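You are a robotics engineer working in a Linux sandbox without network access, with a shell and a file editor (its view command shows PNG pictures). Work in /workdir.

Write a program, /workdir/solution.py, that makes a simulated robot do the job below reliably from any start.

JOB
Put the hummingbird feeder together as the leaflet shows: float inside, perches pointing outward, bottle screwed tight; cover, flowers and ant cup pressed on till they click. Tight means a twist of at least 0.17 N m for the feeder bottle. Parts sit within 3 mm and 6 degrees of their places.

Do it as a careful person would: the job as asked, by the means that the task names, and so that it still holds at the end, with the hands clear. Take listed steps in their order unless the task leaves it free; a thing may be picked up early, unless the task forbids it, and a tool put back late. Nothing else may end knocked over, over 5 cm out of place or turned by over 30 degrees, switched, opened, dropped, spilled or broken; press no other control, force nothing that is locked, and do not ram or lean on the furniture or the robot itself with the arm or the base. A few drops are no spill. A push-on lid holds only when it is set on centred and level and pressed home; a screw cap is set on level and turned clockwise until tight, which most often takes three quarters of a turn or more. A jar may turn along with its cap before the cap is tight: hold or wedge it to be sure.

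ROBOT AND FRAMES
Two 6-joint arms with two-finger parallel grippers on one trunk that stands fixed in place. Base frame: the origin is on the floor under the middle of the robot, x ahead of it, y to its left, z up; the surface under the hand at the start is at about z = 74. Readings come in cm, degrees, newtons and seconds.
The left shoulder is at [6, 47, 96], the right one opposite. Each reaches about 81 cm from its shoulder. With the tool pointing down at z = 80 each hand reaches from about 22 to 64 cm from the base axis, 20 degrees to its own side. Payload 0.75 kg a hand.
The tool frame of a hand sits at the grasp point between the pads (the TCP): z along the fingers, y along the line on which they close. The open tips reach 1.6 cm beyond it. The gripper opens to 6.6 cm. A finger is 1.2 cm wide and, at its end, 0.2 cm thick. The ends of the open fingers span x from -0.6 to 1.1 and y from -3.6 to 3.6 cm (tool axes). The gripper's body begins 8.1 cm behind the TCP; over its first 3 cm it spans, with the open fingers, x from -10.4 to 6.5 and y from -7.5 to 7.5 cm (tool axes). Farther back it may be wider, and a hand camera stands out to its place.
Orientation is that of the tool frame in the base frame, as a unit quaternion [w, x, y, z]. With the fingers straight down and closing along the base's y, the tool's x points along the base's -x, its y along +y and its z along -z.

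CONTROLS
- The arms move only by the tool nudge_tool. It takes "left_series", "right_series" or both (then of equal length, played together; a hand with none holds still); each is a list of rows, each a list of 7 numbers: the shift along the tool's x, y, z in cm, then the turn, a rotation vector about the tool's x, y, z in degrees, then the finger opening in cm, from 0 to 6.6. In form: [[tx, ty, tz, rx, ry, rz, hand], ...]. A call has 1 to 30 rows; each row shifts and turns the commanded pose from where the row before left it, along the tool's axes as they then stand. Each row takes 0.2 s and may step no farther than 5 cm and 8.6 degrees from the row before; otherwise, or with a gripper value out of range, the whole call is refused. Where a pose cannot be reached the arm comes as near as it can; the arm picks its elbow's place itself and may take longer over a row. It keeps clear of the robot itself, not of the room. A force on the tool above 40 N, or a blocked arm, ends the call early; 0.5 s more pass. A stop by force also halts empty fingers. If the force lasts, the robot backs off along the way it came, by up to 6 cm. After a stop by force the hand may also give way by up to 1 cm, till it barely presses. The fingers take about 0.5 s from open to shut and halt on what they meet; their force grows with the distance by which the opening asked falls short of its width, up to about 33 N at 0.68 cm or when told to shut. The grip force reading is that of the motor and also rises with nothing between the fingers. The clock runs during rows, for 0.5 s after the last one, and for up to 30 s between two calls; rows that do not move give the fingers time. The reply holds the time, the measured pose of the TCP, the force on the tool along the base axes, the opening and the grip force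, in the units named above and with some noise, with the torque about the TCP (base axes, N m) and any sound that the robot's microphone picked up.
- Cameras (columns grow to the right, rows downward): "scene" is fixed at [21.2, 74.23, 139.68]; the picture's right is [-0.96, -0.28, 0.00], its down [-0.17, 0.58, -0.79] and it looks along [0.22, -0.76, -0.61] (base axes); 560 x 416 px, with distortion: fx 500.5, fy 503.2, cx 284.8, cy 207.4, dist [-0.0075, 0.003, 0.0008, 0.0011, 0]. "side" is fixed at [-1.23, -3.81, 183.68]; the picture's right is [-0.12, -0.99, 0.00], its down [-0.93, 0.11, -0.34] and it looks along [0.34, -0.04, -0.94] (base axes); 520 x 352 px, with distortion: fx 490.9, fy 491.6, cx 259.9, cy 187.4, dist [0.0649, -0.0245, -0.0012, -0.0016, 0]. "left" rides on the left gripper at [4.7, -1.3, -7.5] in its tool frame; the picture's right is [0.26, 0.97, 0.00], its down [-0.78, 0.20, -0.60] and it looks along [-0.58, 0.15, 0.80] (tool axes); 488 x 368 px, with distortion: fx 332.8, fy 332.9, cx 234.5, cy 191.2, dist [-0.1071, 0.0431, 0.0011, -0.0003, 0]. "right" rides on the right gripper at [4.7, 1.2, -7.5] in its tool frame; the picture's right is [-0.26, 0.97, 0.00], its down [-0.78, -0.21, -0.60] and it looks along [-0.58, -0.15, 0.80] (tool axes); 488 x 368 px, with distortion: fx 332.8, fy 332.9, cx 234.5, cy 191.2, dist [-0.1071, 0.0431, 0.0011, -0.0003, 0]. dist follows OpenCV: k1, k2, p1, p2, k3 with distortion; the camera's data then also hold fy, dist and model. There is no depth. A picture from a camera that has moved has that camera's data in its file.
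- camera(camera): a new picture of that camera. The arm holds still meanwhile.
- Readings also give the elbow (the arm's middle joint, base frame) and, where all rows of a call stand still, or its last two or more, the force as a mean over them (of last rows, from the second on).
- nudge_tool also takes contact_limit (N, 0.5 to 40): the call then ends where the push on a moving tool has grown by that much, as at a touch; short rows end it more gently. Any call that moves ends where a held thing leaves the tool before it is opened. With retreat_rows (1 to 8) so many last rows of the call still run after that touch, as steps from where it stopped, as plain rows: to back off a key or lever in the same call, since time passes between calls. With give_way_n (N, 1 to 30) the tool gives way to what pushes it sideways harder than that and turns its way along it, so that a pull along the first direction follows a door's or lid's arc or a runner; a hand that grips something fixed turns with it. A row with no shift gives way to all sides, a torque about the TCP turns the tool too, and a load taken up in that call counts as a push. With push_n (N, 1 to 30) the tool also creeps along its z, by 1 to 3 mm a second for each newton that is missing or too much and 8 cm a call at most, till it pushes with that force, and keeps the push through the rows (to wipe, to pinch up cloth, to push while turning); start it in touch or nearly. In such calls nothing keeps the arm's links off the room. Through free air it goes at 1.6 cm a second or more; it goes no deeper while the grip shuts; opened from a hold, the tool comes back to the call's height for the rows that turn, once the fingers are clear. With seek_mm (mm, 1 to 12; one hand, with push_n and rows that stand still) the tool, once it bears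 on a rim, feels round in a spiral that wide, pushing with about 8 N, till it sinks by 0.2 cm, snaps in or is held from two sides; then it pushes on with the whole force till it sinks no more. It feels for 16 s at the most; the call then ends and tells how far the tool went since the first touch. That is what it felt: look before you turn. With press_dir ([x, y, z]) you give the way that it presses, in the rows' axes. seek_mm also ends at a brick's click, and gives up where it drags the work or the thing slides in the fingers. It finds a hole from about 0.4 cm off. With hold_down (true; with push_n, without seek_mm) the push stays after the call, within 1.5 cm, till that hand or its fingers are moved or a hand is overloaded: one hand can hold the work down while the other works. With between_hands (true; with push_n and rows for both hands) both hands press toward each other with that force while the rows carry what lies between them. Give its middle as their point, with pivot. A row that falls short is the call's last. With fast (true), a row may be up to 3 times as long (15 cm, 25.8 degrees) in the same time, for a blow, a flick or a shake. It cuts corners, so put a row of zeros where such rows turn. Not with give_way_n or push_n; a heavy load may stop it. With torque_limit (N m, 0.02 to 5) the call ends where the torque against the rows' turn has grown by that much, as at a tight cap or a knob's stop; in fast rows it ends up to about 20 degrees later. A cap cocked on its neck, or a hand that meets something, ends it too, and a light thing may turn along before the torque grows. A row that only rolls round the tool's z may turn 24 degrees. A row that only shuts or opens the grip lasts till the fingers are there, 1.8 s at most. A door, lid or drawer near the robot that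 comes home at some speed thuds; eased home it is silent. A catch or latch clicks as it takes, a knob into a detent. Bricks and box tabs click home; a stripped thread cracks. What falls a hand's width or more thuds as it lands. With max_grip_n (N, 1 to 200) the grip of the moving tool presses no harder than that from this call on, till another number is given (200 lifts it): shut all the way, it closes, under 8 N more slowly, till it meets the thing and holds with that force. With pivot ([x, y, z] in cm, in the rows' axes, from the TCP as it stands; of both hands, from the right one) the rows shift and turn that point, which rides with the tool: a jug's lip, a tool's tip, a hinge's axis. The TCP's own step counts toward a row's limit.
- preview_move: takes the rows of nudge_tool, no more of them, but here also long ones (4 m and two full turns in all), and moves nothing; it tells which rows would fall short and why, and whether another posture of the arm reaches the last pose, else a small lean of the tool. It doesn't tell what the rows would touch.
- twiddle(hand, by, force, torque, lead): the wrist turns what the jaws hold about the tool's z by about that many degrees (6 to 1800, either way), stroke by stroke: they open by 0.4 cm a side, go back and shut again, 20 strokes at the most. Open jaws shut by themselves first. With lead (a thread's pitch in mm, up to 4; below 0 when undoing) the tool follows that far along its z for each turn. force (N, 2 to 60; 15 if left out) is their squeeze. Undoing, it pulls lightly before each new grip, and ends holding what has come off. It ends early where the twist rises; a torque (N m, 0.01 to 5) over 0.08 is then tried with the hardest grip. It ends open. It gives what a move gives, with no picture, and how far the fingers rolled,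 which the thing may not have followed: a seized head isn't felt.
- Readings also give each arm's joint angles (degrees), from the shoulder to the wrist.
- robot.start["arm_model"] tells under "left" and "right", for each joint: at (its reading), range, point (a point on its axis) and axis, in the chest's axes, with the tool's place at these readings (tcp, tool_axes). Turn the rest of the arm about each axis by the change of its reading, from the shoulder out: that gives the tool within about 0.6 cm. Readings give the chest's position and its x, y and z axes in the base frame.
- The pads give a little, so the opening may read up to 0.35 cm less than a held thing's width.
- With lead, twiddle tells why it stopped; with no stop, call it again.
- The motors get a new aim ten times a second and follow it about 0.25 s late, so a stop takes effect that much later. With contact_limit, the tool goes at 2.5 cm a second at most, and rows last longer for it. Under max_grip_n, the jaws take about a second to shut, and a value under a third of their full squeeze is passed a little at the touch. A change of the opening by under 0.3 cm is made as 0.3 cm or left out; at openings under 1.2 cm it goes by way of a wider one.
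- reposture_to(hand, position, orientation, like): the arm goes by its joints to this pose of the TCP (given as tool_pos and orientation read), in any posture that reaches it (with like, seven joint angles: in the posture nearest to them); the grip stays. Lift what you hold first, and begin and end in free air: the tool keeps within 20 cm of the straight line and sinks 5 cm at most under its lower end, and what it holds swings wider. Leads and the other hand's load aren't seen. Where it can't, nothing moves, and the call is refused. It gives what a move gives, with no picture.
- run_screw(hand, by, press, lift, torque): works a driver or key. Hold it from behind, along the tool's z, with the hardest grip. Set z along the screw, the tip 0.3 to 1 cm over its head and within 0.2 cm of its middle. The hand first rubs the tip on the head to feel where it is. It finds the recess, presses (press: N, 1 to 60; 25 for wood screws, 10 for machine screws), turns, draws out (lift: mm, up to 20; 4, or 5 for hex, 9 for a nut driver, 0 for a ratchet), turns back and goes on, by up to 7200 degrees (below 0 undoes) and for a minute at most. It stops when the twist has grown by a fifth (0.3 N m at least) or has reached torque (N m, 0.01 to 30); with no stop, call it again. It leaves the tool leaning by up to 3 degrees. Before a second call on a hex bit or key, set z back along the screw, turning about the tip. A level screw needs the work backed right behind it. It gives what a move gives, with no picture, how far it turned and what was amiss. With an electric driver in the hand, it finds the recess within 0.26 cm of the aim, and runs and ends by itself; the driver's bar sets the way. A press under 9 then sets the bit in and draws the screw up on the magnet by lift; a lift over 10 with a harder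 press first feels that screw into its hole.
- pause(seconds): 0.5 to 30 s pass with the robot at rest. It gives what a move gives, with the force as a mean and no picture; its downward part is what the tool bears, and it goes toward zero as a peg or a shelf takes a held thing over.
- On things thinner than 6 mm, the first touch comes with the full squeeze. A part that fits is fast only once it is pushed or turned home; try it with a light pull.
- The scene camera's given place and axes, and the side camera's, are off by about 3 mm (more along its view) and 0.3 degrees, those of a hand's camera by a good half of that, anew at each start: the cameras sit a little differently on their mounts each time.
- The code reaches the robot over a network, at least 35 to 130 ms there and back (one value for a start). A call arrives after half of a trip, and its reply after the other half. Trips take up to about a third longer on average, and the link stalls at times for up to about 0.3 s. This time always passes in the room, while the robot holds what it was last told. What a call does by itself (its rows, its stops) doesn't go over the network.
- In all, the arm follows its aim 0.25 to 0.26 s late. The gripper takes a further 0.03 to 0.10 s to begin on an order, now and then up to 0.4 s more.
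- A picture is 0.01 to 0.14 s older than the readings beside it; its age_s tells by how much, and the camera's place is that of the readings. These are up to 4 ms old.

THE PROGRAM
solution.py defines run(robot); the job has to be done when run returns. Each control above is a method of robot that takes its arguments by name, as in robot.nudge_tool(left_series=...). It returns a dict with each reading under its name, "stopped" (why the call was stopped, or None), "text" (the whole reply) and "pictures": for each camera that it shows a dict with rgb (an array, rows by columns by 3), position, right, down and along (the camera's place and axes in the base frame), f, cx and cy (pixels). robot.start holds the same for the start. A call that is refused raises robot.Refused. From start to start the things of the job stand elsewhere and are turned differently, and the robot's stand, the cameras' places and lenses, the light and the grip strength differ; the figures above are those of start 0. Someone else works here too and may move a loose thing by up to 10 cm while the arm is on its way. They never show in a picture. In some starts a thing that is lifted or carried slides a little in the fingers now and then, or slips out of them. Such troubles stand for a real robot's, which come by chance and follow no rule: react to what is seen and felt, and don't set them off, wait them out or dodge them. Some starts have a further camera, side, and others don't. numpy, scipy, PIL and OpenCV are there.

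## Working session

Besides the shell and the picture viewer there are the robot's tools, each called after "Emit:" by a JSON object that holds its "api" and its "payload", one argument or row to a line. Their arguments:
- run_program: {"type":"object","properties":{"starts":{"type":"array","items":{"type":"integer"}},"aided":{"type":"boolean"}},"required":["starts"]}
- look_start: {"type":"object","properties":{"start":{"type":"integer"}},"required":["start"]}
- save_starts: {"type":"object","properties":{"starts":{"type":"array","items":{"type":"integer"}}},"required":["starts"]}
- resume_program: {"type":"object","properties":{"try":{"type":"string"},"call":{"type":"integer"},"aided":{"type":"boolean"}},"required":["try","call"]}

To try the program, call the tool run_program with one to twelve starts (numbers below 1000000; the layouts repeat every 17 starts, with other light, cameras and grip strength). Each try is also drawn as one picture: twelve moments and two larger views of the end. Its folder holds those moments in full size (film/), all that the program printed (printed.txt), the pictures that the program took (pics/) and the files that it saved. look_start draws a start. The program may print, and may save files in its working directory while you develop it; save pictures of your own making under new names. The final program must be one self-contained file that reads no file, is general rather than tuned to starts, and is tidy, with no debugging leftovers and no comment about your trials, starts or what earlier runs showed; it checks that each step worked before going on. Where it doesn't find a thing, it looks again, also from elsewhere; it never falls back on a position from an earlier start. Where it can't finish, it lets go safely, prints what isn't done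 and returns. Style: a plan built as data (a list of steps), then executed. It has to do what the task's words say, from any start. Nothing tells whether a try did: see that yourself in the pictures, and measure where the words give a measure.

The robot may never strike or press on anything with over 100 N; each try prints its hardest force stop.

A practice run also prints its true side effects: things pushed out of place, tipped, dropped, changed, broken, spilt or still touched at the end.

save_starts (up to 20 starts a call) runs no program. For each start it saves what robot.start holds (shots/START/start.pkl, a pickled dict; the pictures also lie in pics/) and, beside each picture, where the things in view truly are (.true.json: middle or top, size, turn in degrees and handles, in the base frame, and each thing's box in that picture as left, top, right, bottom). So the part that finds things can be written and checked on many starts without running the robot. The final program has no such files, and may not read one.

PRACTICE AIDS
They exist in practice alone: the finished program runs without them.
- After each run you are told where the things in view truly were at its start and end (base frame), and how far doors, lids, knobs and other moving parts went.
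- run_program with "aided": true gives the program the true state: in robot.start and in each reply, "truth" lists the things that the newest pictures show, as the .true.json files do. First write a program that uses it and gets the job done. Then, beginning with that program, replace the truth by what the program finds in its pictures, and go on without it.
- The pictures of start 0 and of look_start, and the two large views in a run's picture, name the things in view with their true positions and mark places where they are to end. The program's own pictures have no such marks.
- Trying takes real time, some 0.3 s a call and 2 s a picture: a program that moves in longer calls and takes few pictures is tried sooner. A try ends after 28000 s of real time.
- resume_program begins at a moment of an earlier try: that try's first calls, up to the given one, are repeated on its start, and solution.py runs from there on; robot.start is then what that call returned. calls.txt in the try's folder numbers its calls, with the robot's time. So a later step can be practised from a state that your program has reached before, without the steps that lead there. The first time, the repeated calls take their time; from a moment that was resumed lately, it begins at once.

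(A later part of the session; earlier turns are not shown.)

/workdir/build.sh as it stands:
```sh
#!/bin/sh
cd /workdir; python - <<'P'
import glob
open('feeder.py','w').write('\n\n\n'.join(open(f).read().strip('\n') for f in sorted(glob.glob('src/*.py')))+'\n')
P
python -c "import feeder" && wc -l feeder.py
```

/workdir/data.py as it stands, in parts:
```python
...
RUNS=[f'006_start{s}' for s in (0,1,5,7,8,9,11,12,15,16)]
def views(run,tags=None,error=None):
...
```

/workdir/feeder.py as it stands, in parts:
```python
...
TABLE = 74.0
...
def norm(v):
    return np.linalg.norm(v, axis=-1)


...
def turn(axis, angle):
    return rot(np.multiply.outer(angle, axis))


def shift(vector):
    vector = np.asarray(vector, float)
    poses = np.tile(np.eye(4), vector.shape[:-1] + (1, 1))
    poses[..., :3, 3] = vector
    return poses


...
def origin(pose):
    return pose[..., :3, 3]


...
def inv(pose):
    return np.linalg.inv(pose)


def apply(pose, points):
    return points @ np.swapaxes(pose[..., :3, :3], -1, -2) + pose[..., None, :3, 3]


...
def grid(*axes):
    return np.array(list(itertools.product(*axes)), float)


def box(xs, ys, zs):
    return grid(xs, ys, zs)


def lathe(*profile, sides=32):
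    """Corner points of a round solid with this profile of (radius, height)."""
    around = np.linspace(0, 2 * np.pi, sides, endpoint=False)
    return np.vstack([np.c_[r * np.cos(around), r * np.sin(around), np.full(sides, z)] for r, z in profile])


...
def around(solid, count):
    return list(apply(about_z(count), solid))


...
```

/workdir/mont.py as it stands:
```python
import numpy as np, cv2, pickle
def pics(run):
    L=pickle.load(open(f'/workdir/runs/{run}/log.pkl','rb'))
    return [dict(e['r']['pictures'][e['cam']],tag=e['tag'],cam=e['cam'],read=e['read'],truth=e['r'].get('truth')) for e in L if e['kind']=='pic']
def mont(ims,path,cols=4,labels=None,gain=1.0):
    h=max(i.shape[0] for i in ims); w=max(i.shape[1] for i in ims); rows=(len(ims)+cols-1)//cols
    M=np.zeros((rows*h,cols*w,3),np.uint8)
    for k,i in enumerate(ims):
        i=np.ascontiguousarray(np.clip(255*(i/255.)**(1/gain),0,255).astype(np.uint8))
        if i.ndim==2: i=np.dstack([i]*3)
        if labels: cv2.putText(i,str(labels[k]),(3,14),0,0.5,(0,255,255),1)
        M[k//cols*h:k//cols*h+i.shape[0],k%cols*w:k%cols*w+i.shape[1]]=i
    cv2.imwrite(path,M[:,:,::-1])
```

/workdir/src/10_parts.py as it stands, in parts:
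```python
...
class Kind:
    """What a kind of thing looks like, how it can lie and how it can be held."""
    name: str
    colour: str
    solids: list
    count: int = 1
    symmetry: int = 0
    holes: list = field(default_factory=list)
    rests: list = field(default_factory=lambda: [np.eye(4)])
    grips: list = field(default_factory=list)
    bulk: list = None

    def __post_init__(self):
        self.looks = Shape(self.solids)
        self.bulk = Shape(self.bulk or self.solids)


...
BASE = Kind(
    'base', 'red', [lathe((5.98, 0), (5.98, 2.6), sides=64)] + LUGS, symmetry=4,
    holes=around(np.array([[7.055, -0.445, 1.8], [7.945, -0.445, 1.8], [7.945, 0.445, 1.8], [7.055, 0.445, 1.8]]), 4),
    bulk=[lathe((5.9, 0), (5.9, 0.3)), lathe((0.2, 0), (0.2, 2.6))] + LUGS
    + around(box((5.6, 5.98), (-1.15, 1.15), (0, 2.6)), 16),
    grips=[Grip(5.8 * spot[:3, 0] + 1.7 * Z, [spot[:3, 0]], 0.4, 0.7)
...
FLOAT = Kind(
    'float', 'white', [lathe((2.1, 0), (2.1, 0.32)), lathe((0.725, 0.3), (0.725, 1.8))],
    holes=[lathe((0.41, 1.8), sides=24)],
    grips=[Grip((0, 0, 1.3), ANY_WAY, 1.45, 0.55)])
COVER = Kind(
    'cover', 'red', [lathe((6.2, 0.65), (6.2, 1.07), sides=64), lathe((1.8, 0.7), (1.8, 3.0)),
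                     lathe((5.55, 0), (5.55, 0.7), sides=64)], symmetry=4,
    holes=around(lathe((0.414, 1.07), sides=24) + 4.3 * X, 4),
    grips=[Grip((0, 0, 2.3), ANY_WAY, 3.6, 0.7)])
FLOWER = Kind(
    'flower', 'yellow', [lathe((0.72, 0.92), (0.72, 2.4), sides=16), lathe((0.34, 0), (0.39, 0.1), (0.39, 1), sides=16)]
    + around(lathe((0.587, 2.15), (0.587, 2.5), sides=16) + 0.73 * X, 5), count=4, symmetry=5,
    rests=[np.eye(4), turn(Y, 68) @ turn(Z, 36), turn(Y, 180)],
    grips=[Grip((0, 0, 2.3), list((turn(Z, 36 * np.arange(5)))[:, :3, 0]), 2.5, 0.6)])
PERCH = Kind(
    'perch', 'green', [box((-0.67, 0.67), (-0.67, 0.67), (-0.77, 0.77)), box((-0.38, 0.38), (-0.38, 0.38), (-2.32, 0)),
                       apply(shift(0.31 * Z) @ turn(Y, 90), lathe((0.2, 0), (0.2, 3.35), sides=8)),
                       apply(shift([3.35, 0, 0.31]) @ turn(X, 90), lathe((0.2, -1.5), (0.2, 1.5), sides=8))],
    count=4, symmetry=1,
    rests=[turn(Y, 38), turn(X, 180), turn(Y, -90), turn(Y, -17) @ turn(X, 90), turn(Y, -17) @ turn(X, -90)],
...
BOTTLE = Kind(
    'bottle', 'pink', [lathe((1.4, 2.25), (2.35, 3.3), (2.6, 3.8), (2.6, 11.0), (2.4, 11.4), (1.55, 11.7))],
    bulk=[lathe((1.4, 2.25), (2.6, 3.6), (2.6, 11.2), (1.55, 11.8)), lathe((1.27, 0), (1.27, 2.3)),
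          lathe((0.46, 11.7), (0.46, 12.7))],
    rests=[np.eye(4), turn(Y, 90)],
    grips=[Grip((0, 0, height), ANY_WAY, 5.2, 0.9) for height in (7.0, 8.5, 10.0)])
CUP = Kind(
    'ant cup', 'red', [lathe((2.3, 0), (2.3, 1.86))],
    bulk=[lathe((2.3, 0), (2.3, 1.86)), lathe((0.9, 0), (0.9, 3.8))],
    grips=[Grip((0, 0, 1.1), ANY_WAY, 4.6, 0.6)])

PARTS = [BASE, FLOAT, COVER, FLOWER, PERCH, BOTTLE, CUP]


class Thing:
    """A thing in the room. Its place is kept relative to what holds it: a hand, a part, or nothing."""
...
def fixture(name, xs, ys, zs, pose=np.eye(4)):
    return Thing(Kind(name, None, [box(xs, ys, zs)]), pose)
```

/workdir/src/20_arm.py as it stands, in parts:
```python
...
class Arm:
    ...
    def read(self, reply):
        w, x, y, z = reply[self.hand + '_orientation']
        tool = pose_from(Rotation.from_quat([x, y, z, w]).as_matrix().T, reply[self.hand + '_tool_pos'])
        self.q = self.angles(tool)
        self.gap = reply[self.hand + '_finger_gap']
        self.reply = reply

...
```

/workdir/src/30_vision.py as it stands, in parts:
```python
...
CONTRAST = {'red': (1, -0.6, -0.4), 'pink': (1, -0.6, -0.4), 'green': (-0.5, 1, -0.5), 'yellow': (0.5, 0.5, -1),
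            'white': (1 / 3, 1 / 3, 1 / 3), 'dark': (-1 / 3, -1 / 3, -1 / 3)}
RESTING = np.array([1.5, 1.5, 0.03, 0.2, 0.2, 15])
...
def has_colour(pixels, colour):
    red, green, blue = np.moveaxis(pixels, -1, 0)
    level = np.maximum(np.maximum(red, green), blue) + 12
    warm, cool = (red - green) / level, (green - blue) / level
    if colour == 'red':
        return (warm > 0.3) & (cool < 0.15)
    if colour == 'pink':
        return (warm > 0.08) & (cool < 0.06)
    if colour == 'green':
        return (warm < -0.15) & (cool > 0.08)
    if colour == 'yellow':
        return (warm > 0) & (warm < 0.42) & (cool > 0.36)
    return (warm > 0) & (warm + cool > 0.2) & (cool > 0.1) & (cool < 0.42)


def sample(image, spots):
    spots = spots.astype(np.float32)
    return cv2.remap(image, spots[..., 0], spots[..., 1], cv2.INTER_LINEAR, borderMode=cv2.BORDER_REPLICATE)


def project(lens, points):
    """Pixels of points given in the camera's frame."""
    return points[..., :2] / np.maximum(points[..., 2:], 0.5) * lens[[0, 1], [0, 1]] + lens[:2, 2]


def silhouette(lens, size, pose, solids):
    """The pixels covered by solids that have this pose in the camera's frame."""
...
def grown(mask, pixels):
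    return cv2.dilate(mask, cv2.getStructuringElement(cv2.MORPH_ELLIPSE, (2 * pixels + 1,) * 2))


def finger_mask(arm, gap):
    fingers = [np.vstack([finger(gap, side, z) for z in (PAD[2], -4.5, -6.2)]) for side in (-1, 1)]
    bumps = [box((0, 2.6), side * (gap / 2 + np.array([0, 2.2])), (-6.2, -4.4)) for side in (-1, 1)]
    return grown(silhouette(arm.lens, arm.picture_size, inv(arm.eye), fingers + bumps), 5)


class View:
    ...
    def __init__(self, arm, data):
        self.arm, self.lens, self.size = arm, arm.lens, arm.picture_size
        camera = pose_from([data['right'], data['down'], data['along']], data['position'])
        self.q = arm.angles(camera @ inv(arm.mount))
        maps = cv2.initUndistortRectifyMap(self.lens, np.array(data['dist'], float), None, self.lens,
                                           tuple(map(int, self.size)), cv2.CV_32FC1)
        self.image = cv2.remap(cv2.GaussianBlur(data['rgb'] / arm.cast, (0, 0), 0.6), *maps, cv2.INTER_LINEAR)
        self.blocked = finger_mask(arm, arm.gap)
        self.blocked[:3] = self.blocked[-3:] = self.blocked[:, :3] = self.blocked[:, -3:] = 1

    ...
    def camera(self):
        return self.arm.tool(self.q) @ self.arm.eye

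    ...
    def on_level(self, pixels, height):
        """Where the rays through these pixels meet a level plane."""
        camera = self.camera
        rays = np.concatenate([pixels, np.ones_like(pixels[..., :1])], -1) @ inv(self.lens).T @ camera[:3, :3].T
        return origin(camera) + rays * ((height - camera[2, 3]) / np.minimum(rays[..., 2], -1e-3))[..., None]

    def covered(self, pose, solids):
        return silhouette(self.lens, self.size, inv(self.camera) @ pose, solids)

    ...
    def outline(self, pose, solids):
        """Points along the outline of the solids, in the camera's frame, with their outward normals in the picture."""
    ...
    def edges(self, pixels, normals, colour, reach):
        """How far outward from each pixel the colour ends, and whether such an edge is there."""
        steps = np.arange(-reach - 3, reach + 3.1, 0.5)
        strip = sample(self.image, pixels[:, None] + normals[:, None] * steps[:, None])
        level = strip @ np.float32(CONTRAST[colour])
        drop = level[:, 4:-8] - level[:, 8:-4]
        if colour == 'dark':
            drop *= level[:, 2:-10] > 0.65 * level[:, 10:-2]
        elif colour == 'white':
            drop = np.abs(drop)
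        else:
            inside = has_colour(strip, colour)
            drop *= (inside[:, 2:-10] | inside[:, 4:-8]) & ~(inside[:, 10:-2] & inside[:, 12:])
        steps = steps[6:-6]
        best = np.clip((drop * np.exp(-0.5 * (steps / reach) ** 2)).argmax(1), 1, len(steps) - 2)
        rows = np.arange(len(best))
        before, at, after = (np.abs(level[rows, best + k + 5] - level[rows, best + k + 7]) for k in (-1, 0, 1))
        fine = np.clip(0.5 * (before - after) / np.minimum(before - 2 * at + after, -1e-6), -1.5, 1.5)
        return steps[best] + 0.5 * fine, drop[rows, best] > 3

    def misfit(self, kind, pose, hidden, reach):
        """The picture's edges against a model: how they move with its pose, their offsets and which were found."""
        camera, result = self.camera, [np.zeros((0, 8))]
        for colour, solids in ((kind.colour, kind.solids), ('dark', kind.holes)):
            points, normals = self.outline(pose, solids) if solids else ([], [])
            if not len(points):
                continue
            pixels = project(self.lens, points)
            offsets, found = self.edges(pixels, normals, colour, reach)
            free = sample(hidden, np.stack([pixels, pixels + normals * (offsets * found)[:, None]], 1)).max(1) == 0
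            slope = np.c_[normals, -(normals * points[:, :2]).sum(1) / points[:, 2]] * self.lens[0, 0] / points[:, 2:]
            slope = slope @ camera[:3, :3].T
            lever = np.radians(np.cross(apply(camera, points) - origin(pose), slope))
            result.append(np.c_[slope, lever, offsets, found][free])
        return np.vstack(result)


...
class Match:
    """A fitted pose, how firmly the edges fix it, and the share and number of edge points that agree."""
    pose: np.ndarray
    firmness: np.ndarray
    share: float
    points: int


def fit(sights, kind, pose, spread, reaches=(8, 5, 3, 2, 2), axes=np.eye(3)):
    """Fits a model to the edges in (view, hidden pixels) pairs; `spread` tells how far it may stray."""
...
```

View /workdir/view/a.png

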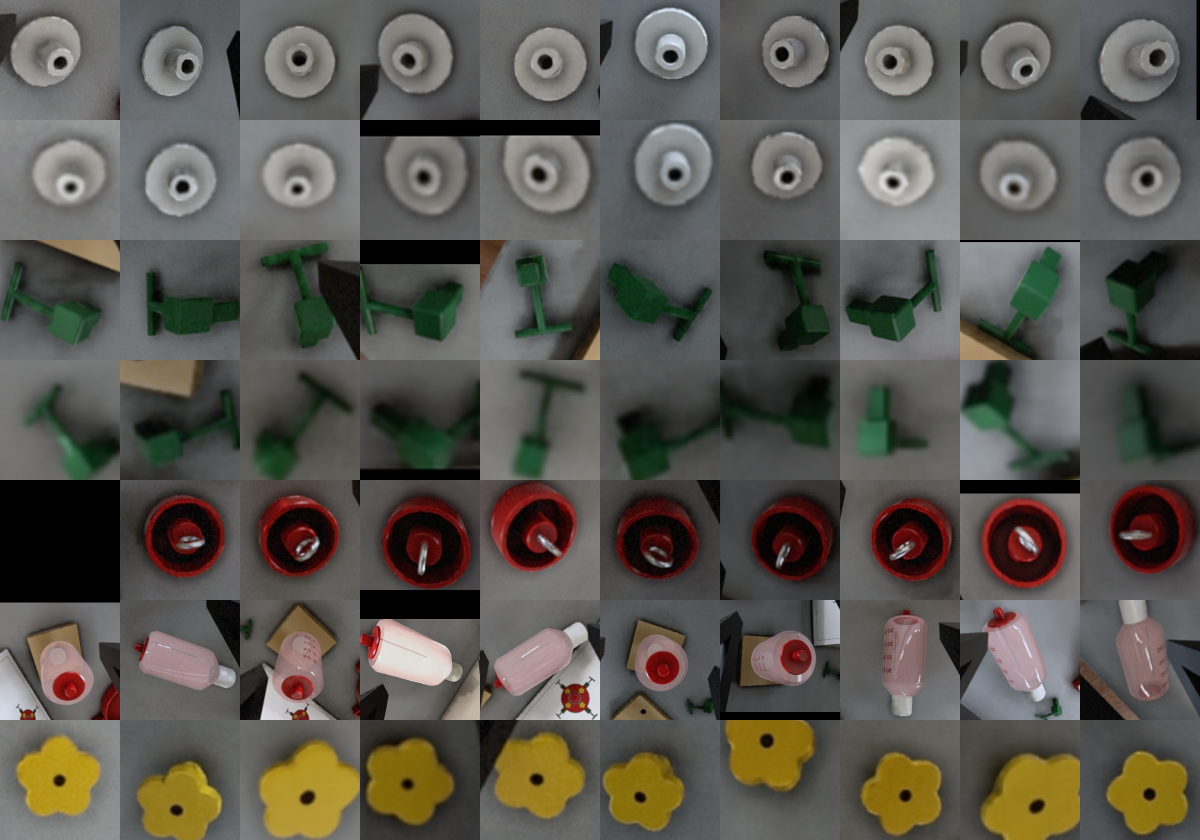

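```bash
cd /workdir; python - <<'E'
s=open('src/10_parts.py').read()
s=s.replace("    holes: list = field(default_factory=list)\n","    patches: dict = field(default_factory=dict)\n")
s=s.replace("""    holes=around(np.array([[7.055, -0.445, 1.8], [7.945, -0.445, 1.8], [7.945, 0.445, 1.8], [7.055, 0.445, 1.8]]), 4),
""","""    patches={'dark': around(box((7.055, 7.945), (-0.445, 0.445), [1.8]), 4)},
""")
s=s.replace("holes=[lathe((0.41, 1.8), sides=24)],","patches={'dark': [lathe((0.41, 1.8), sides=24)]},")
s=s.replace("holes=around(lathe((0.414, 1.07), sides=24) + 4.3 * X, 4),","patches={'dark': around(lathe((0.414, 1.07), sides=24) + 4.3 * X, 4)},")
s=s.replace("""    bulk=[lathe((1.4, 2.25), (2.6, 3.6)""","""    patches={'red': [lathe((1.55, 11.55), (1.55, 11.75)), lathe((0.46, 11.7), (0.46, 12.65), sides=16)],
             'white': [lathe((1.27, 0), (1.27, 2.25))]},
    bulk=[lathe((1.4, 2.25), (2.6, 3.6)""")
s=s.replace("""PARTS = [BASE, FLOAT, COVER, FLOWER, PERCH, BOTTLE, CUP]
""","""PARTS = [BASE, COVER, BOTTLE, CUP, FLOWER, PERCH, FLOAT]

BLOCKS = [Kind('block', 'tan', [box((-length / 2, length / 2), (-width / 2, width / 2), (0, height))], symmetry=2)
          for length, width, height in ((20, 7, 1.8), (16, 4, 1.6), (7, 7, 1.8))]
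""")
open('src/10_parts.py','w').write(s)
s=open('src/30_vision.py').read()
s=s.replace("""            'white': (1 / 3, 1 / 3, 1 / 3), 'dark'""","""            'tan': (1, 0, -1), 'white': (1 / 3, 1 / 3, 1 / 3), 'dark'""")
s=s.replace("""        return (warm > 0.08) & (cool < 0.06)
""","""        return (warm > 0.06) & (cool < 0.06) | (level > 250)
""")
s=s.replace("""    return (warm > 0) & (warm + cool > 0.2) & (cool > 0.1) & (cool < 0.42)
""","""    if colour == 'tan':
        return (warm > 0) & (warm + cool > 0.2) & (cool > 0.1) & (cool < 0.42)
    return (np.abs(warm) < 0.09) & (np.abs(cool) < 0.09) & (np.abs(warm + cool) < 0.12)
""")
s=s.replace("""        elif colour == 'white':
            drop = np.abs(drop)
        else:""","""        elif colour != 'white':""")
s=s.replace("""((kind.colour, kind.solids), ('dark', kind.holes)):
            points, normals = self.outline(pose, solids) if solids else ([], [])""","""((kind.colour, kind.solids), *kind.patches.items()):
            points, normals = self.outline(pose, solids)""")
s=s.replace("""    def covered(self, pose, solids):""","""    def coloured(self, colour):
        \"\"\"The pixels of a colour; white is grey that is clearly brighter than the table round it.\"\"\"
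        if colour not in self.masks:
            mask = has_colour(self.image, colour)
            if colour == 'white':
                light = self.image.mean(2)
                table = np.where(mask & (self.blocked == 0), light, np.nan)[::4, ::4]
                table = np.uint8(np.nan_to_num(table, nan=np.nanmedian(np.r_[table.ravel(), 60])).clip(0, 255))
                span = int(np.clip(1.1 * self.lens[0, 0] / (self.camera[2, 3] - TABLE), 8, 60))
                mask &= light > 1.25 * cv2.resize(cv2.medianBlur(table, 2 * span + 1), light.shape[::-1])
            self.masks[colour] = cv2.morphologyEx(np.uint8(mask), cv2.MORPH_OPEN, np.ones((3, 3), np.uint8))
        return self.masks[colour]

    def covered(self, pose, solids):""")
s=s.replace("        self.blocked = finger_mask(arm, arm.gap)\n","        self.masks, self.blocked = {}, finger_mask(arm, arm.gap)\n")
open('src/30_vision.py','w').write(s)
E
cat > src/35_recognition.py <<'E'
# ---------------------------------------------------------------- recognition

ANY_TURN = shift(np.zeros((900, 3)))
ANY_TURN[:, :3, :3] = Rotation.random(900, random_state=1).as_matrix()


def filled(mask):
    contours, _ = cv2.findContours(mask, cv2.RETR_EXTERNAL, cv2.CHAIN_APPROX_SIMPLE)
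    return cv2.drawContours(mask.copy(), contours, -1, 1, cv2.FILLED)


def blobs(view, colour, hidden):
    """Connected patches of a colour, as masks."""
    mask = view.coloured(colour) & (1 - hidden)
    count, labels = cv2.connectedComponents(grown(mask, 4 if colour == 'green' else 1))
    areas = np.bincount(labels[mask > 0], minlength=count)
    return [filled(mask & (labels == label)) for label in np.flatnonzero(areas > 40)]


def middle(mask):
    moments = cv2.moments(mask)
    return np.array([moments['m10'], moments['m01']]) / max(moments['m00'], 1e-9)


def overlap(a, b, hidden):
    return np.count_nonzero(a & b & (1 - hidden)) / max(np.count_nonzero((a | b) & (1 - hidden)), 1)


def on_table(kind, poses):
    """The poses raised or lowered till the part touches the table."""
    return shift(np.multiply.outer(TABLE - apply(poses, kind.bulk.points)[..., 2].min(-1), Z)) @ poses


def resting_turns(kind):
    """The ways in which a part can lie on the table, in steps of yaw."""
    turns = []
    for rest in kind.rests:
        level = abs(rest[2, 2]) > 0.99
        span = 360 if not level else 360 / kind.symmetry if kind.symmetry and kind is not COVER else 1
        turns.append(turn(Z, np.arange(0, span, 15)) @ rest)
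    return np.concatenate(turns)


def guesses(view, kind, blob, hidden, turns):
    """The few poses on the table, out of these turns, whose silhouettes lie best over the blob."""
    centre, eye = middle(blob), inv(view.camera)
    turns = on_table(kind, turns)
    centres = apply(turns, kind.looks.centre)[:, 0]
    distance = norm(view.on_level(centre, centres[0, 2]) - origin(view.camera))
    zoom = 24 * distance / (kind.looks.radius * view.lens[0, 0])
    window = np.c_[zoom * np.eye(2), 40 - zoom * centre]
    lens, size = window @ view.lens, np.array([80, 80])
    blob = cv2.warpAffine(blob, window, (80, 80))
    hidden = cv2.warpAffine(hidden, window, (80, 80), borderValue=1)
    aims = np.tile(centre, (len(turns), 1))
    for _ in range(3):
        poses = shift(view.on_level(aims, centres[:, 2]) - centres) @ turns
        shapes = [silhouette(lens, size, eye @ pose, kind.solids) & (1 - hidden) for pose in poses]
        aims += [(middle(blob) - middle(shape)) / zoom * shape.any() for shape in shapes]
    scores = np.array([overlap(shape, blob, hidden) for shape in shapes])
    return [poses[index] for index in np.argsort(-scores)[:3 + len(turns) // 150]
            if scores[index] > max(0.3, scores.max() - 0.12)]


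def spun_to_holes(view, kind, pose):
    """The pose turned about its axis so that the part's holes lie on dark spots."""
    poses = pose @ turn(Z, np.arange(-45, 45))
    spots = view.pixels(apply(poses, np.mean(kind.patches['dark'], axis=1)))
    brightness = sample(view.image, spots).sum(-1)
    brightness = np.minimum(brightness / (np.median(brightness, axis=0) + 1), 1.1)
    return poses[np.where(sample(view.blocked, spots) == 0, brightness, 1).sum(1).argmin()]


def in_sight(view, kind, pose, hidden):
    """The share of a part's outline that is not hidden."""
    points, _ = view.outline(pose, kind.solids)
    return np.mean(sample(hidden, project(view.lens, points)[:, None]) == 0) if len(points) else 0.0


def refine(sights, kind, pose, spread):
    """Fits a part from a rough pose, and scores the result from 0 to 1 by its edges and its colour."""
    view = sights[-1][0]
    reach = int(np.clip(0.2 * kind.looks.radius * view.lens[0, 0] / norm(origin(pose) - origin(view.camera)), 3, 18))
    match = fit(sights, kind, pose, spread, (reach, reach // 2 + 1, reach // 3 + 2, 3, 2))
    if kind is COVER:
        match = fit(sights, kind, spun_to_holes(view, kind, match.pose), spread, (3, 2))
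    shapes = [view.covered(match.pose, kind.solids) for view, _ in sights]
    colours = [filled(view.coloured(kind.colour) & grown(shape, reach)) for (view, _), shape in zip(sights, shapes)]
    match.score = (match.share + overlap(np.vstack(shapes), np.vstack(colours), np.vstack([s[1] for s in sights]))) / 2
    return match


def best_of(matches):
    return max(matches, key=lambda match: match.score, default=Match(None, None, 0, 0))


def candidates(view, kind, hidden, allowed):
    """The blobs that are of the size of this kind of part and lie where `allowed` says."""
    found = []
    for blob in blobs(view, kind.colour, hidden):
        spot = view.on_level(middle(blob), TABLE + kind.looks.centre[2])
        size = np.sqrt(blob.sum() / np.pi) * norm(spot - origin(view.camera)) / view.lens[0, 0] / kind.looks.radius
        if 0.15 < size < 1.35 and allowed(spot):
            found.append(blob)
    return found


def recognise(sights, kind, blob, spread=RESTING, turns=None):
    """The best match of a part to a blob of the last of the sights."""
    view, hidden = sights[-1]
    poses = guesses(view, kind, blob, hidden, resting_turns(kind) if turns is None else turns)
    return best_of(refine(sights, kind, pose, spread) for pose in poses)


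# ---------------------------------------------------------------- the table seen from above

CELL = 0.4
MAP = grid(np.arange(12, 92, CELL), np.arange(-84, 84, CELL), [TABLE]).reshape(200, 420, 3)


def from_above(views, height, measure):
    """The mean of a measure of the pictures, laid out on a level plane over the table."""
    total = count = 0
    for view in views:
        pixels = view.pixels(MAP + height * Z)
        seen = sample(view.blocked, pixels) == 0
        total, count = total + seen * measure(sample(view.image, pixels)), count + seen
    return np.float32(total / np.maximum(count, 1))


def find_table(views):
    """The lowest and the highest x and y of the grey table top."""
    grey = np.uint8(from_above(views, 0, lambda image: has_colour(image, 'white') & (image.mean(2) > 18)) > 0.6)
    _, labels, sizes, _ = cv2.connectedComponentsWithStats(cv2.morphologyEx(grey, cv2.MORPH_OPEN, np.ones((9, 9))))
    top = labels == 1 + sizes[1:, cv2.CC_STAT_AREA].argmax()
    xs = np.where(top, MAP[..., 0], np.nan)[:, top.sum(0) > 50]
    ys = np.where(top, MAP[..., 1], np.nan)[top.sum(1) > 120]
    return (np.array([np.median(np.nanmin(xs, 0)), np.median(np.nanmin(ys, 1))]),
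            np.array([np.quantile(np.nanmax(xs, 0), 0.45), np.median(np.nanmax(ys, 1))]))


def find_leaflet(views):
    """The leaflet's board, found by the step to white along its lower edge."""
    def step(image):
        light = np.log(image.min(2) + 10)
        return np.clip(np.roll(light, -2, 0) - np.roll(light, 2, 0), -0.2, 0.6)

    steps, best = from_above(views, 0.2, step), (-np.inf,)
    for yaw in range(-24, 25):
        line = np.zeros((61, 141), np.float32)
        along = np.arange(-68, 69)
        cells = np.int32(np.round(np.outer(along, turn(Z, yaw)[:2, 1]))) + [30, 70]
        line[cells[:, 0], cells[:, 1]] = np.where(np.abs(along) * CELL < 21, 1, -1.5)
        score = cv2.filter2D(steps, -1, line, borderType=cv2.BORDER_CONSTANT) * (MAP[..., 0] > 40)
        best = max(best, (score.max(), yaw, score.argmax()))
    foot = shift(MAP.reshape(-1, 3)[best[2]]) @ turn(Z, best[1])
    return fixture('leaflet', (-0.2, 2), (-21.5, 21.5), (0, 31), foot @ turn(Y, 29.7))


def find_blocks(views, allowed):
    """The wooden blocks on the table."""
    tan = np.uint8(from_above(views, 1.7, lambda image: has_colour(image, 'tan')) > 0.55)
    tan = cv2.morphologyEx(cv2.morphologyEx(tan, cv2.MORPH_OPEN, np.ones((2, 2))), cv2.MORPH_CLOSE, np.ones((7, 7)))
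    blocks = []
    for contour in cv2.findContours(tan, cv2.RETR_EXTERNAL, cv2.CHAIN_APPROX_SIMPLE)[0]:
        centre, size, yaw = cv2.minAreaRect(np.float32(MAP[contour[:, 0, 1], contour[:, 0, 0], :2]))
        if min(size) > 2.5 and 5 < max(size) < 25 and allowed(np.array([*centre, TABLE])):
            kind = min(BLOCKS, key=lambda kind: norm(2 * kind.looks.high[:2] - sorted(size)[::-1]))
            pose = shift([*centre, TABLE]) @ turn(Z, yaw + 90 * (size[1] > size[0]))
            sights = [(view, view.blocked) for view in views if in_sight(view, kind, pose, view.blocked) > 0.3]
            if sights:
                yaws = (0, 30, 60) if kind is BLOCKS[2] else (0,)
                pose = best_of(refine(sights, kind, pose @ turn(Z, yaw), RESTING) for yaw in yaws).pose
            blocks.append(Thing(kind, pose))
    return blocks
E
python - <<'E'
s=open('/workdir/src/30_vision.py').read()
s=s.replace("    points: int\n","    points: int\n    score: float = 0.0\n")
open('/workdir/src/30_vision.py','w').write(s)
E
./build.sh; cat > o4.py <<'E'
from data import *
for run in RUNS:
    V,D,A=views(run,['sweep']); t0=time.time()
    T={t['name']:t for t in D['truth']}; fb=np.array(T['flower block']['centre'][:2])
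    lo,hi=find_table(V); L=find_leaflet(V); foot=origin(L.pose); tl=T.get('feeder leaflet')
    inside=lambda p:(p[:2]>lo).all() and (p[:2]<hi).all()
    B=find_blocks(V,inside)
    print(run[9:],'table',lo-fb,hi-fb,'leaf',(foot[:2]-apply(shift(tl['centre'])@turn(Z,tl['yaw']+90),np.array([[-9.65,0,0]]))[0,:2],round(np.degrees(np.arctan2(-L.pose[0,1],L.pose[1,1]))-90-tl['yaw'])) if tl else foot[:2]-fb,end=' ')
    for b in B:
        t=min([t for t in D['truth'] if 'block' in t['name']],key=lambda t:norm(t['centre']-b.centre))
        print('|',t['name'][0],int(b.kind.looks.high[0]*2),(b.centre-t['centre'])[:2].round(1),round((np.degrees(np.arctan2(b.pose[1,0],b.pose[0,0]))-t['yaw']+45)%90-45),end='')
    print(' %.1fs'%(time.time()-t0))
E
python o4.py
```

```text
955 feeder.py
0 table [-26.7 -91. ] [27.3 43. ] leaf (array([0.54, 0.66]), 2) | f 16 [-0.4  0.6] 0| b 7 [0.3 0.7] 2| p 20 [0.5 0.3] 1 0.7s
1 table [-26.1 -92.2] [27.9 39.4] leaf (array([0.35, 0.4 ]), 0) | f 16 [0.1 0.2] 1| b 7 [0.4 0.2] 0| p 20 [0.7 0.2] 0 0.6s
5 table [-27.3 -87.2] [ 6.7 42. ] leaf (array([0.35, 1.8 ]), 1) | f 20 [1.5 1.9] 0| b 7 [ 0.1 -0.2] -1| p 20 [-0.  -0.1] 0 0.6s
7 table [-27.1 -92. ] [27.7 42.8] leaf (array([0.15, 0.6 ]), -1) | f 16 [-0.4  0.3] 0| b 7 [-0.2  0.2] 0| p 20 [-0.2  0.1] 0 0.6s
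8 table [-27.1 -87.4] [26.9 43. ] leaf (array([18.95, 58.8 ]), -1) | f 16 [-0.6  0.2] 1| b 7 [-0.3  0.2] 0| p 20 [-0.1  0. ] 0 0.6s
9 table [-26.5 -42. ] [22.3 14.8] leaf (array([0.45, 0.7 ]), 0) | f 16 [-0.4  0.6] 0 0.5s
11 table [-27.7 -92.2] [27.1 43. ] leaf (array([-0.05,  0.5 ]), 0) | f 16 [-0.8  0.2] 0| b 7 [-0.5  0.2] 1| p 20 [-0.7  0.1] 0 0.6s
12 table [-27.7 -88.2] [27.1 42.2] leaf (array([ 0.31, -0.36]), -1) | f 16 [-0.2 -0.3] 0| b 7 [-0.2 -0.4] 0| p 20 [-0.2 -0.3] 0 0.6s
15 table [-17.9 -92.4] [27.7 42.4] leaf (array([0.15, 0.2 ]), 0) | f 16 [ 0.2 -0.1] 0| b 7 [-0.1 -0.2] 0| p 20 [-0.1 -0.2] 0 0.6s
16 table [-26.3 -91.4] [28.1 39.8] leaf (array([0.14, 0.64]), 1) | f 16 [-0.3  0.5] 1| b 7 [0.1 0.4] 0| p 20 [0.3 0.4] 1 0.6s
```

```bash
cd /workdir; cat > o5.py <<'E'
from data import *
ims=[]
for run in [RUNS[i] for i in (2,5,4)]:
    V,D,A=views(run,['sweep'])
    def ch(im):
        r,g,b=np.moveaxis(im,-1,0); return (r-b)/(im.max(2)+12)
    def step(image):
        light = np.log(image.min(2) + 10)
        return np.clip(np.roll(light, -2, 0) - np.roll(light, 2, 0), -0.2, 0.6)
    ims+=[np.uint8(np.clip(128+from_above(V,0,ch)*600,0,255)),np.uint8(255*from_above(V,1.7,lambda i:has_colour(i,'tan'))),np.uint8(from_above(V,0,step)*300+64)]
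mont([i[::-1,::-1] for i in ims],'view/a.png',3)
E
python o5.py
```

```text
(no output)
```

View /workdir/view/a.png

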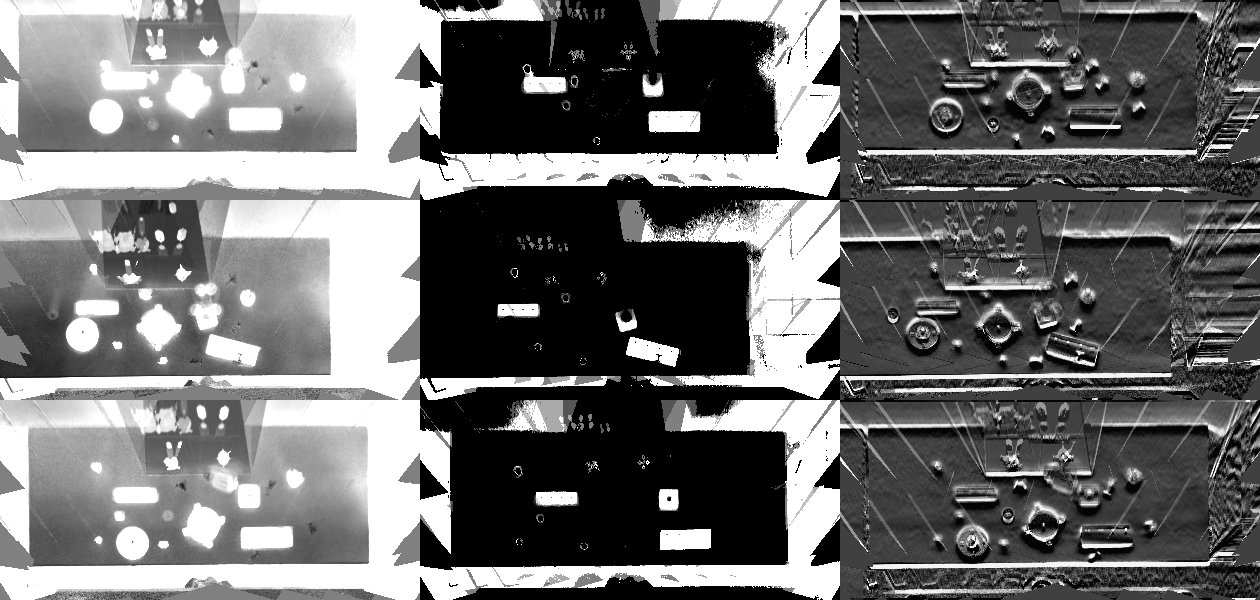

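```bash
cd /workdir; python - <<'E'
s=open('src/35_recognition.py').read()
a=s.index("def find_table"); b=s.index("def find_blocks")
s=s[:a]+'''def step_along(image, axis):
    return np.roll(image, -2, axis) - np.roll(image, 2, axis)


def find_table(views):
    """The lowest and the highest x and y of the table top, which is greyer than all round it."""
    def warmth(image):
        return (image[..., 0] - image[..., 2]) / (image.max(2) + 12)

    xs, ys = MAP[:, 0, 0], MAP[0, :, 1]
    tint = from_above(views, 0, warmth)
    ahead = np.clip(step_along(tint, 0), -0.1, 0.1)[:, np.abs(ys) < 60].mean(1)
    aside = np.clip(step_along(tint, 1), -0.1, 0.1)[(xs > 30) & (xs < 66)].mean(0)
    near = np.where((xs > 16) & (xs < 42), ahead, 0)
    far, right, left = ahead * ((xs > 58) & (xs < 90)), aside * (np.abs(ys + 58) < 24), aside * (np.abs(ys - 58) < 24)
    return (np.array([xs[near.argmin()] if near.min() < -0.05 else 18, ys[right.argmin()] if right.min() < -0.05 else -80]),
            np.array([xs[far.argmax()] if far.max() > 0.02 else 90, ys[left.argmax()] if left.max() > 0.05 else 80]))


def find_leaflet(views, wall):
    """The leaflet's board, found by the step to white along its lower edge."""
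    steps = from_above(views, 0.2, lambda image: np.clip(step_along(np.log(image.min(2) + 10), 0), -0.2, 0.5))
    steps[(MAP[..., 0] < 42) | (MAP[..., 0] > wall - 5)] = 0
    best, along = (-np.inf,), np.arange(-62, 63)
    for yaw in range(-24, 25):
        line = np.zeros((61, 125), np.float32)
        cells = np.int32(np.round(np.outer(along, turn(Z, yaw)[:2, 1]))) + [30, 62]
        line[cells[:, 0], cells[:, 1]] = np.where(np.abs(along) * CELL < 21, 1, -1)
        score = cv2.filter2D(steps, -1, line, borderType=cv2.BORDER_CONSTANT)
        best = max(best, (score.max(), yaw, score.argmax()))
    foot = shift(MAP.reshape(-1, 3)[best[2]]) @ turn(Z, best[1])
    return fixture('leaflet', (-0.3, 2), (-21.7, 21.7), (0, 31), foot @ turn(Y, 29.7))


'''+s[b:]
a=s.index("    tan = cv2.morphologyEx(cv2.morph"); 
s=s[:a]+'''    tan = cv2.morphologyEx(cv2.morphologyEx(tan, cv2.MORPH_OPEN, np.ones((3, 3))), cv2.MORPH_CLOSE, np.ones((7, 7)))
    blocks = []
    for contour in cv2.findContours(tan, cv2.RETR_EXTERNAL, cv2.CHAIN_APPROX_SIMPLE)[0]:
        centre, size, yaw = cv2.minAreaRect(np.float32(MAP[contour[:, 0, 1], contour[:, 0, 0], :2]))
        if min(size) > 2.5 and 5 < max(size) < 25 and allowed(np.array([*centre, TABLE])):
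            kind = min(BLOCKS, key=lambda kind: abs(np.log(4 * kind.looks.high[:2].prod() / np.prod(size)))
                       + abs(np.log(2 * kind.looks.high[0] / max(size))))
            pose = shift([*centre, TABLE]) @ turn(Z, yaw + 90 * (size[1] > size[0]))
            sights = [(view, view.blocked) for view in views if in_sight(view, kind, pose, view.blocked) > 0.3]
            if sights:
                yaws = (0, 30, 60) if kind is BLOCKS[2] else (0,)
                pose = best_of(refine(sights, kind, pose @ turn(Z, yaw), RESTING) for yaw in yaws).pose
            blocks.append(Thing(kind, pose))
    return blocks
'''
open('src/35_recognition.py','w').write(s)
s=open('src/30_vision.py').read()
s=s.replace("(np.abs(warm) < 0.09) & (np.abs(cool) < 0.09) & (np.abs(warm + cool) < 0.12)","(np.abs(warm) < 0.13) & (np.abs(cool) < 0.13) & (np.abs(warm + cool) < 0.22)")
open('src/30_vision.py','w').write(s)
E
sed -i 's/find_leaflet(V)/find_leaflet(V,hi[0])/' o4.py; ./build.sh; python o4.py
```

```text
961 feeder.py
0 table [-27.5 -92.2] [28.1 43.8] leaf (array([0.54, 0.66]), 1) | f 20 [ 1.2 -1.4] 1| b 7 [0.3 0.8] 2| p 20 [0.5 0.4] 1 0.6s
1 table [-26.5 -93. ] [28.3 -4.6] leaf (array([0.35, 0.4 ]), 0) | b 7 [0.4 0.2] 0| p 20 [0.7 0.2] 0 0.6s
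5 table [-28.1 -93.2] [27.5 42. ] leaf (array([0.75, 1.8 ]), 0) | f 20 [1.5 1.9] 0| b 7 [ 0.1 -0.2] 0| p 20 [-0.  -0.1] 0 0.6s
7 table [-28.3 -93.2] [27.7 42.4] leaf (array([0.15, 0.6 ]), -1) | f 16 [-0.4  0.3] 0| b 7 [-0.2  0.2] 0| p 20 [-0.2  0.2] 0 0.6s
8 table [-27.9 -93. ] [27.7 42.6] leaf (array([0.15, 0.4 ]), 0) | f 16 [-0.6  0.2] 1| b 7 [-0.3  0.2] 0| p 20 [-0.1  0. ] 0 0.6s
9 table [-26.9 -92.8] [27.9 36. ] leaf (array([0.45, 0.7 ]), 1) | f 16 [-0.4  0.6] 0| b 7 [0.  0.5] -1| p 20 [0.1 0.4] 1 0.6s
11 table [-27.3 -92.6] [27.5 42.6] leaf (array([-0.45,  0.5 ]), -1) | f 16 [-0.8  0.2] 0| b 7 [-3.9  0.1] 2| p 20 [-0.7  0.1] 0 0.6s
12 table [-28.1 -92.6] [27.5 42.2] leaf (array([ 0.31, -0.36]), -1) | f 16 [-0.2 -0.3] 0| b 7 [-0.2 -0.4] 0| p 20 [-0.2 -0.3] 0 0.6s
15 table [-26.3 -93.6] [28.1 42. ] leaf (array([0.55, 0.2 ]), 0) | f 16 [ 0.1 -0.1] 0| b 7 [-0.1 -0.2] 0| p 20 [-0.1 -0.2] 0| f 20 [-25.4  39.9] 22 0.6s
16 table [-25.9 -93. ] [28.1 41. ] leaf (array([0.14, 0.64]), 1) | f 16 [-0.3  0.5] 1| b 7 [0.1 0.4] 0| p 20 [0.3 0.4] 1 0.6s
```

```bash
cd /workdir; python - <<'E'
s=open('src/35_recognition.py').read()
s=s.replace("""    aside = np.clip(step_along(tint, 1), -0.1, 0.1)[(xs > 30) & (xs < 66)].mean(0)
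""","""    aside = np.median(np.clip(step_along(tint, 1), -0.3, 0.3)[(xs > 30) & (xs < 66)], 0)
""")
a=s.index("            kind = min(BLOCKS, key=lambda kind: abs(np.log(4"); 
s=s[:a]+'''            pose = shift([*centre, TABLE]) @ turn(Z, yaw + 90 * (size[1] > size[0]))
            sights = [(view, view.blocked) for view in views if in_sight(view, BLOCKS[2], pose, view.blocked) > 0.2]
            tries = [(kind, pose @ shift(along * X)) for kind in BLOCKS[:2] for along in (-1.5, 0, 1.5)]
            if max(size) < 12:
                tries = [(BLOCKS[2], shift(ahead * X) @ pose @ turn(Z, yaw)) for ahead in (0, 2.5) for yaw in (0, 30, 60)]
            fits = [(kind, refine(sights, kind, start, RESTING)) for kind, start in tries if sights]
            kind, match = max(fits, key=lambda entry: entry[1].score, default=(None, best_of([])))
            if match.score > 0.5:
                blocks.append(Thing(kind, match.pose))
    return blocks
'''
open('src/35_recognition.py','w').write(s)
E
sed -i "s/0.5:\$/0.5:/" src/35_recognition.py; ./build.sh; python o4.py
```

```text
962 feeder.py
0 table [-27.5 -92.6] [28.1 43. ] leaf (array([0.54, 0.66]), 1) | f 16 [-0.4  0.6] 0| b 7 [0.3 0.8] 2| p 20 [0.5 0.4] 1 1.1s
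1 table [-26.5 -93. ] [28.3 41. ] leaf (array([0.35, 0.4 ]), 0) | f 16 [0.1 0.2] 1| b 7 [0.4 0.2] 1| p 20 [0.7 0.2] 0 1.1s
5 table [-28.1 -93.6] [27.5 42. ] leaf (array([0.75, 1.8 ]), 0) | f 16 [ 0.  -0.1] 0| b 7 [ 0.  -0.2] 0| p 20 [-0.  -0.1] 0 1.1s
7 table [-28.3 -93.6] [27.7 43.6] leaf (array([0.15, 0.6 ]), -1) | f 16 [-0.4  0.3] 0| b 7 [-0.2  0.2] 0| p 20 [-0.2  0.2] 0 1.2s
8 table [-27.9 -93.4] [27.7 43. ] leaf (array([0.15, 0.4 ]), 0) | f 16 [-0.6  0.2] 1| b 7 [-0.3  0.2] 0| p 20 [-0.1  0. ] 0 1.1s
9 table [-26.9 -92.8] [27.9 36. ] leaf (array([0.45, 0.7 ]), 1) | f 16 [-0.4  0.6] 0| p 20 [0.1 0.4] 1 1.1s
11 table [-27.3 -93.4] [27.5 43.4] leaf (array([-0.45,  0.5 ]), -1) | f 16 [-0.8  0.2] 0| p 20 [-0.7  0.1] 0 1.1s
12 table [-28.1 -93.8] [27.5 42.2] leaf (array([ 0.31, -0.36]), -1) | f 16 [-0.2 -0.3] 0| b 7 [-0.2 -0.4] 0| p 20 [-0.2 -0.3] 0 1.2s
15 table [-26.3 -93.6] [28.1 42.8] leaf (array([0.55, 0.2 ]), 0) | f 16 [ 0.2 -0.1] 0| b 7 [-0.1 -0.2] 0| p 20 [-0.1 -0.1] 0 1.2s
16 table [-25.9 -92.6] [28.1 41. ] leaf (array([0.14, 0.64]), 1) | f 16 [-0.3  0.5] 1| b 7 [0.1 0.4] 0| p 20 [0.3 0.4] 1 1.1s
```

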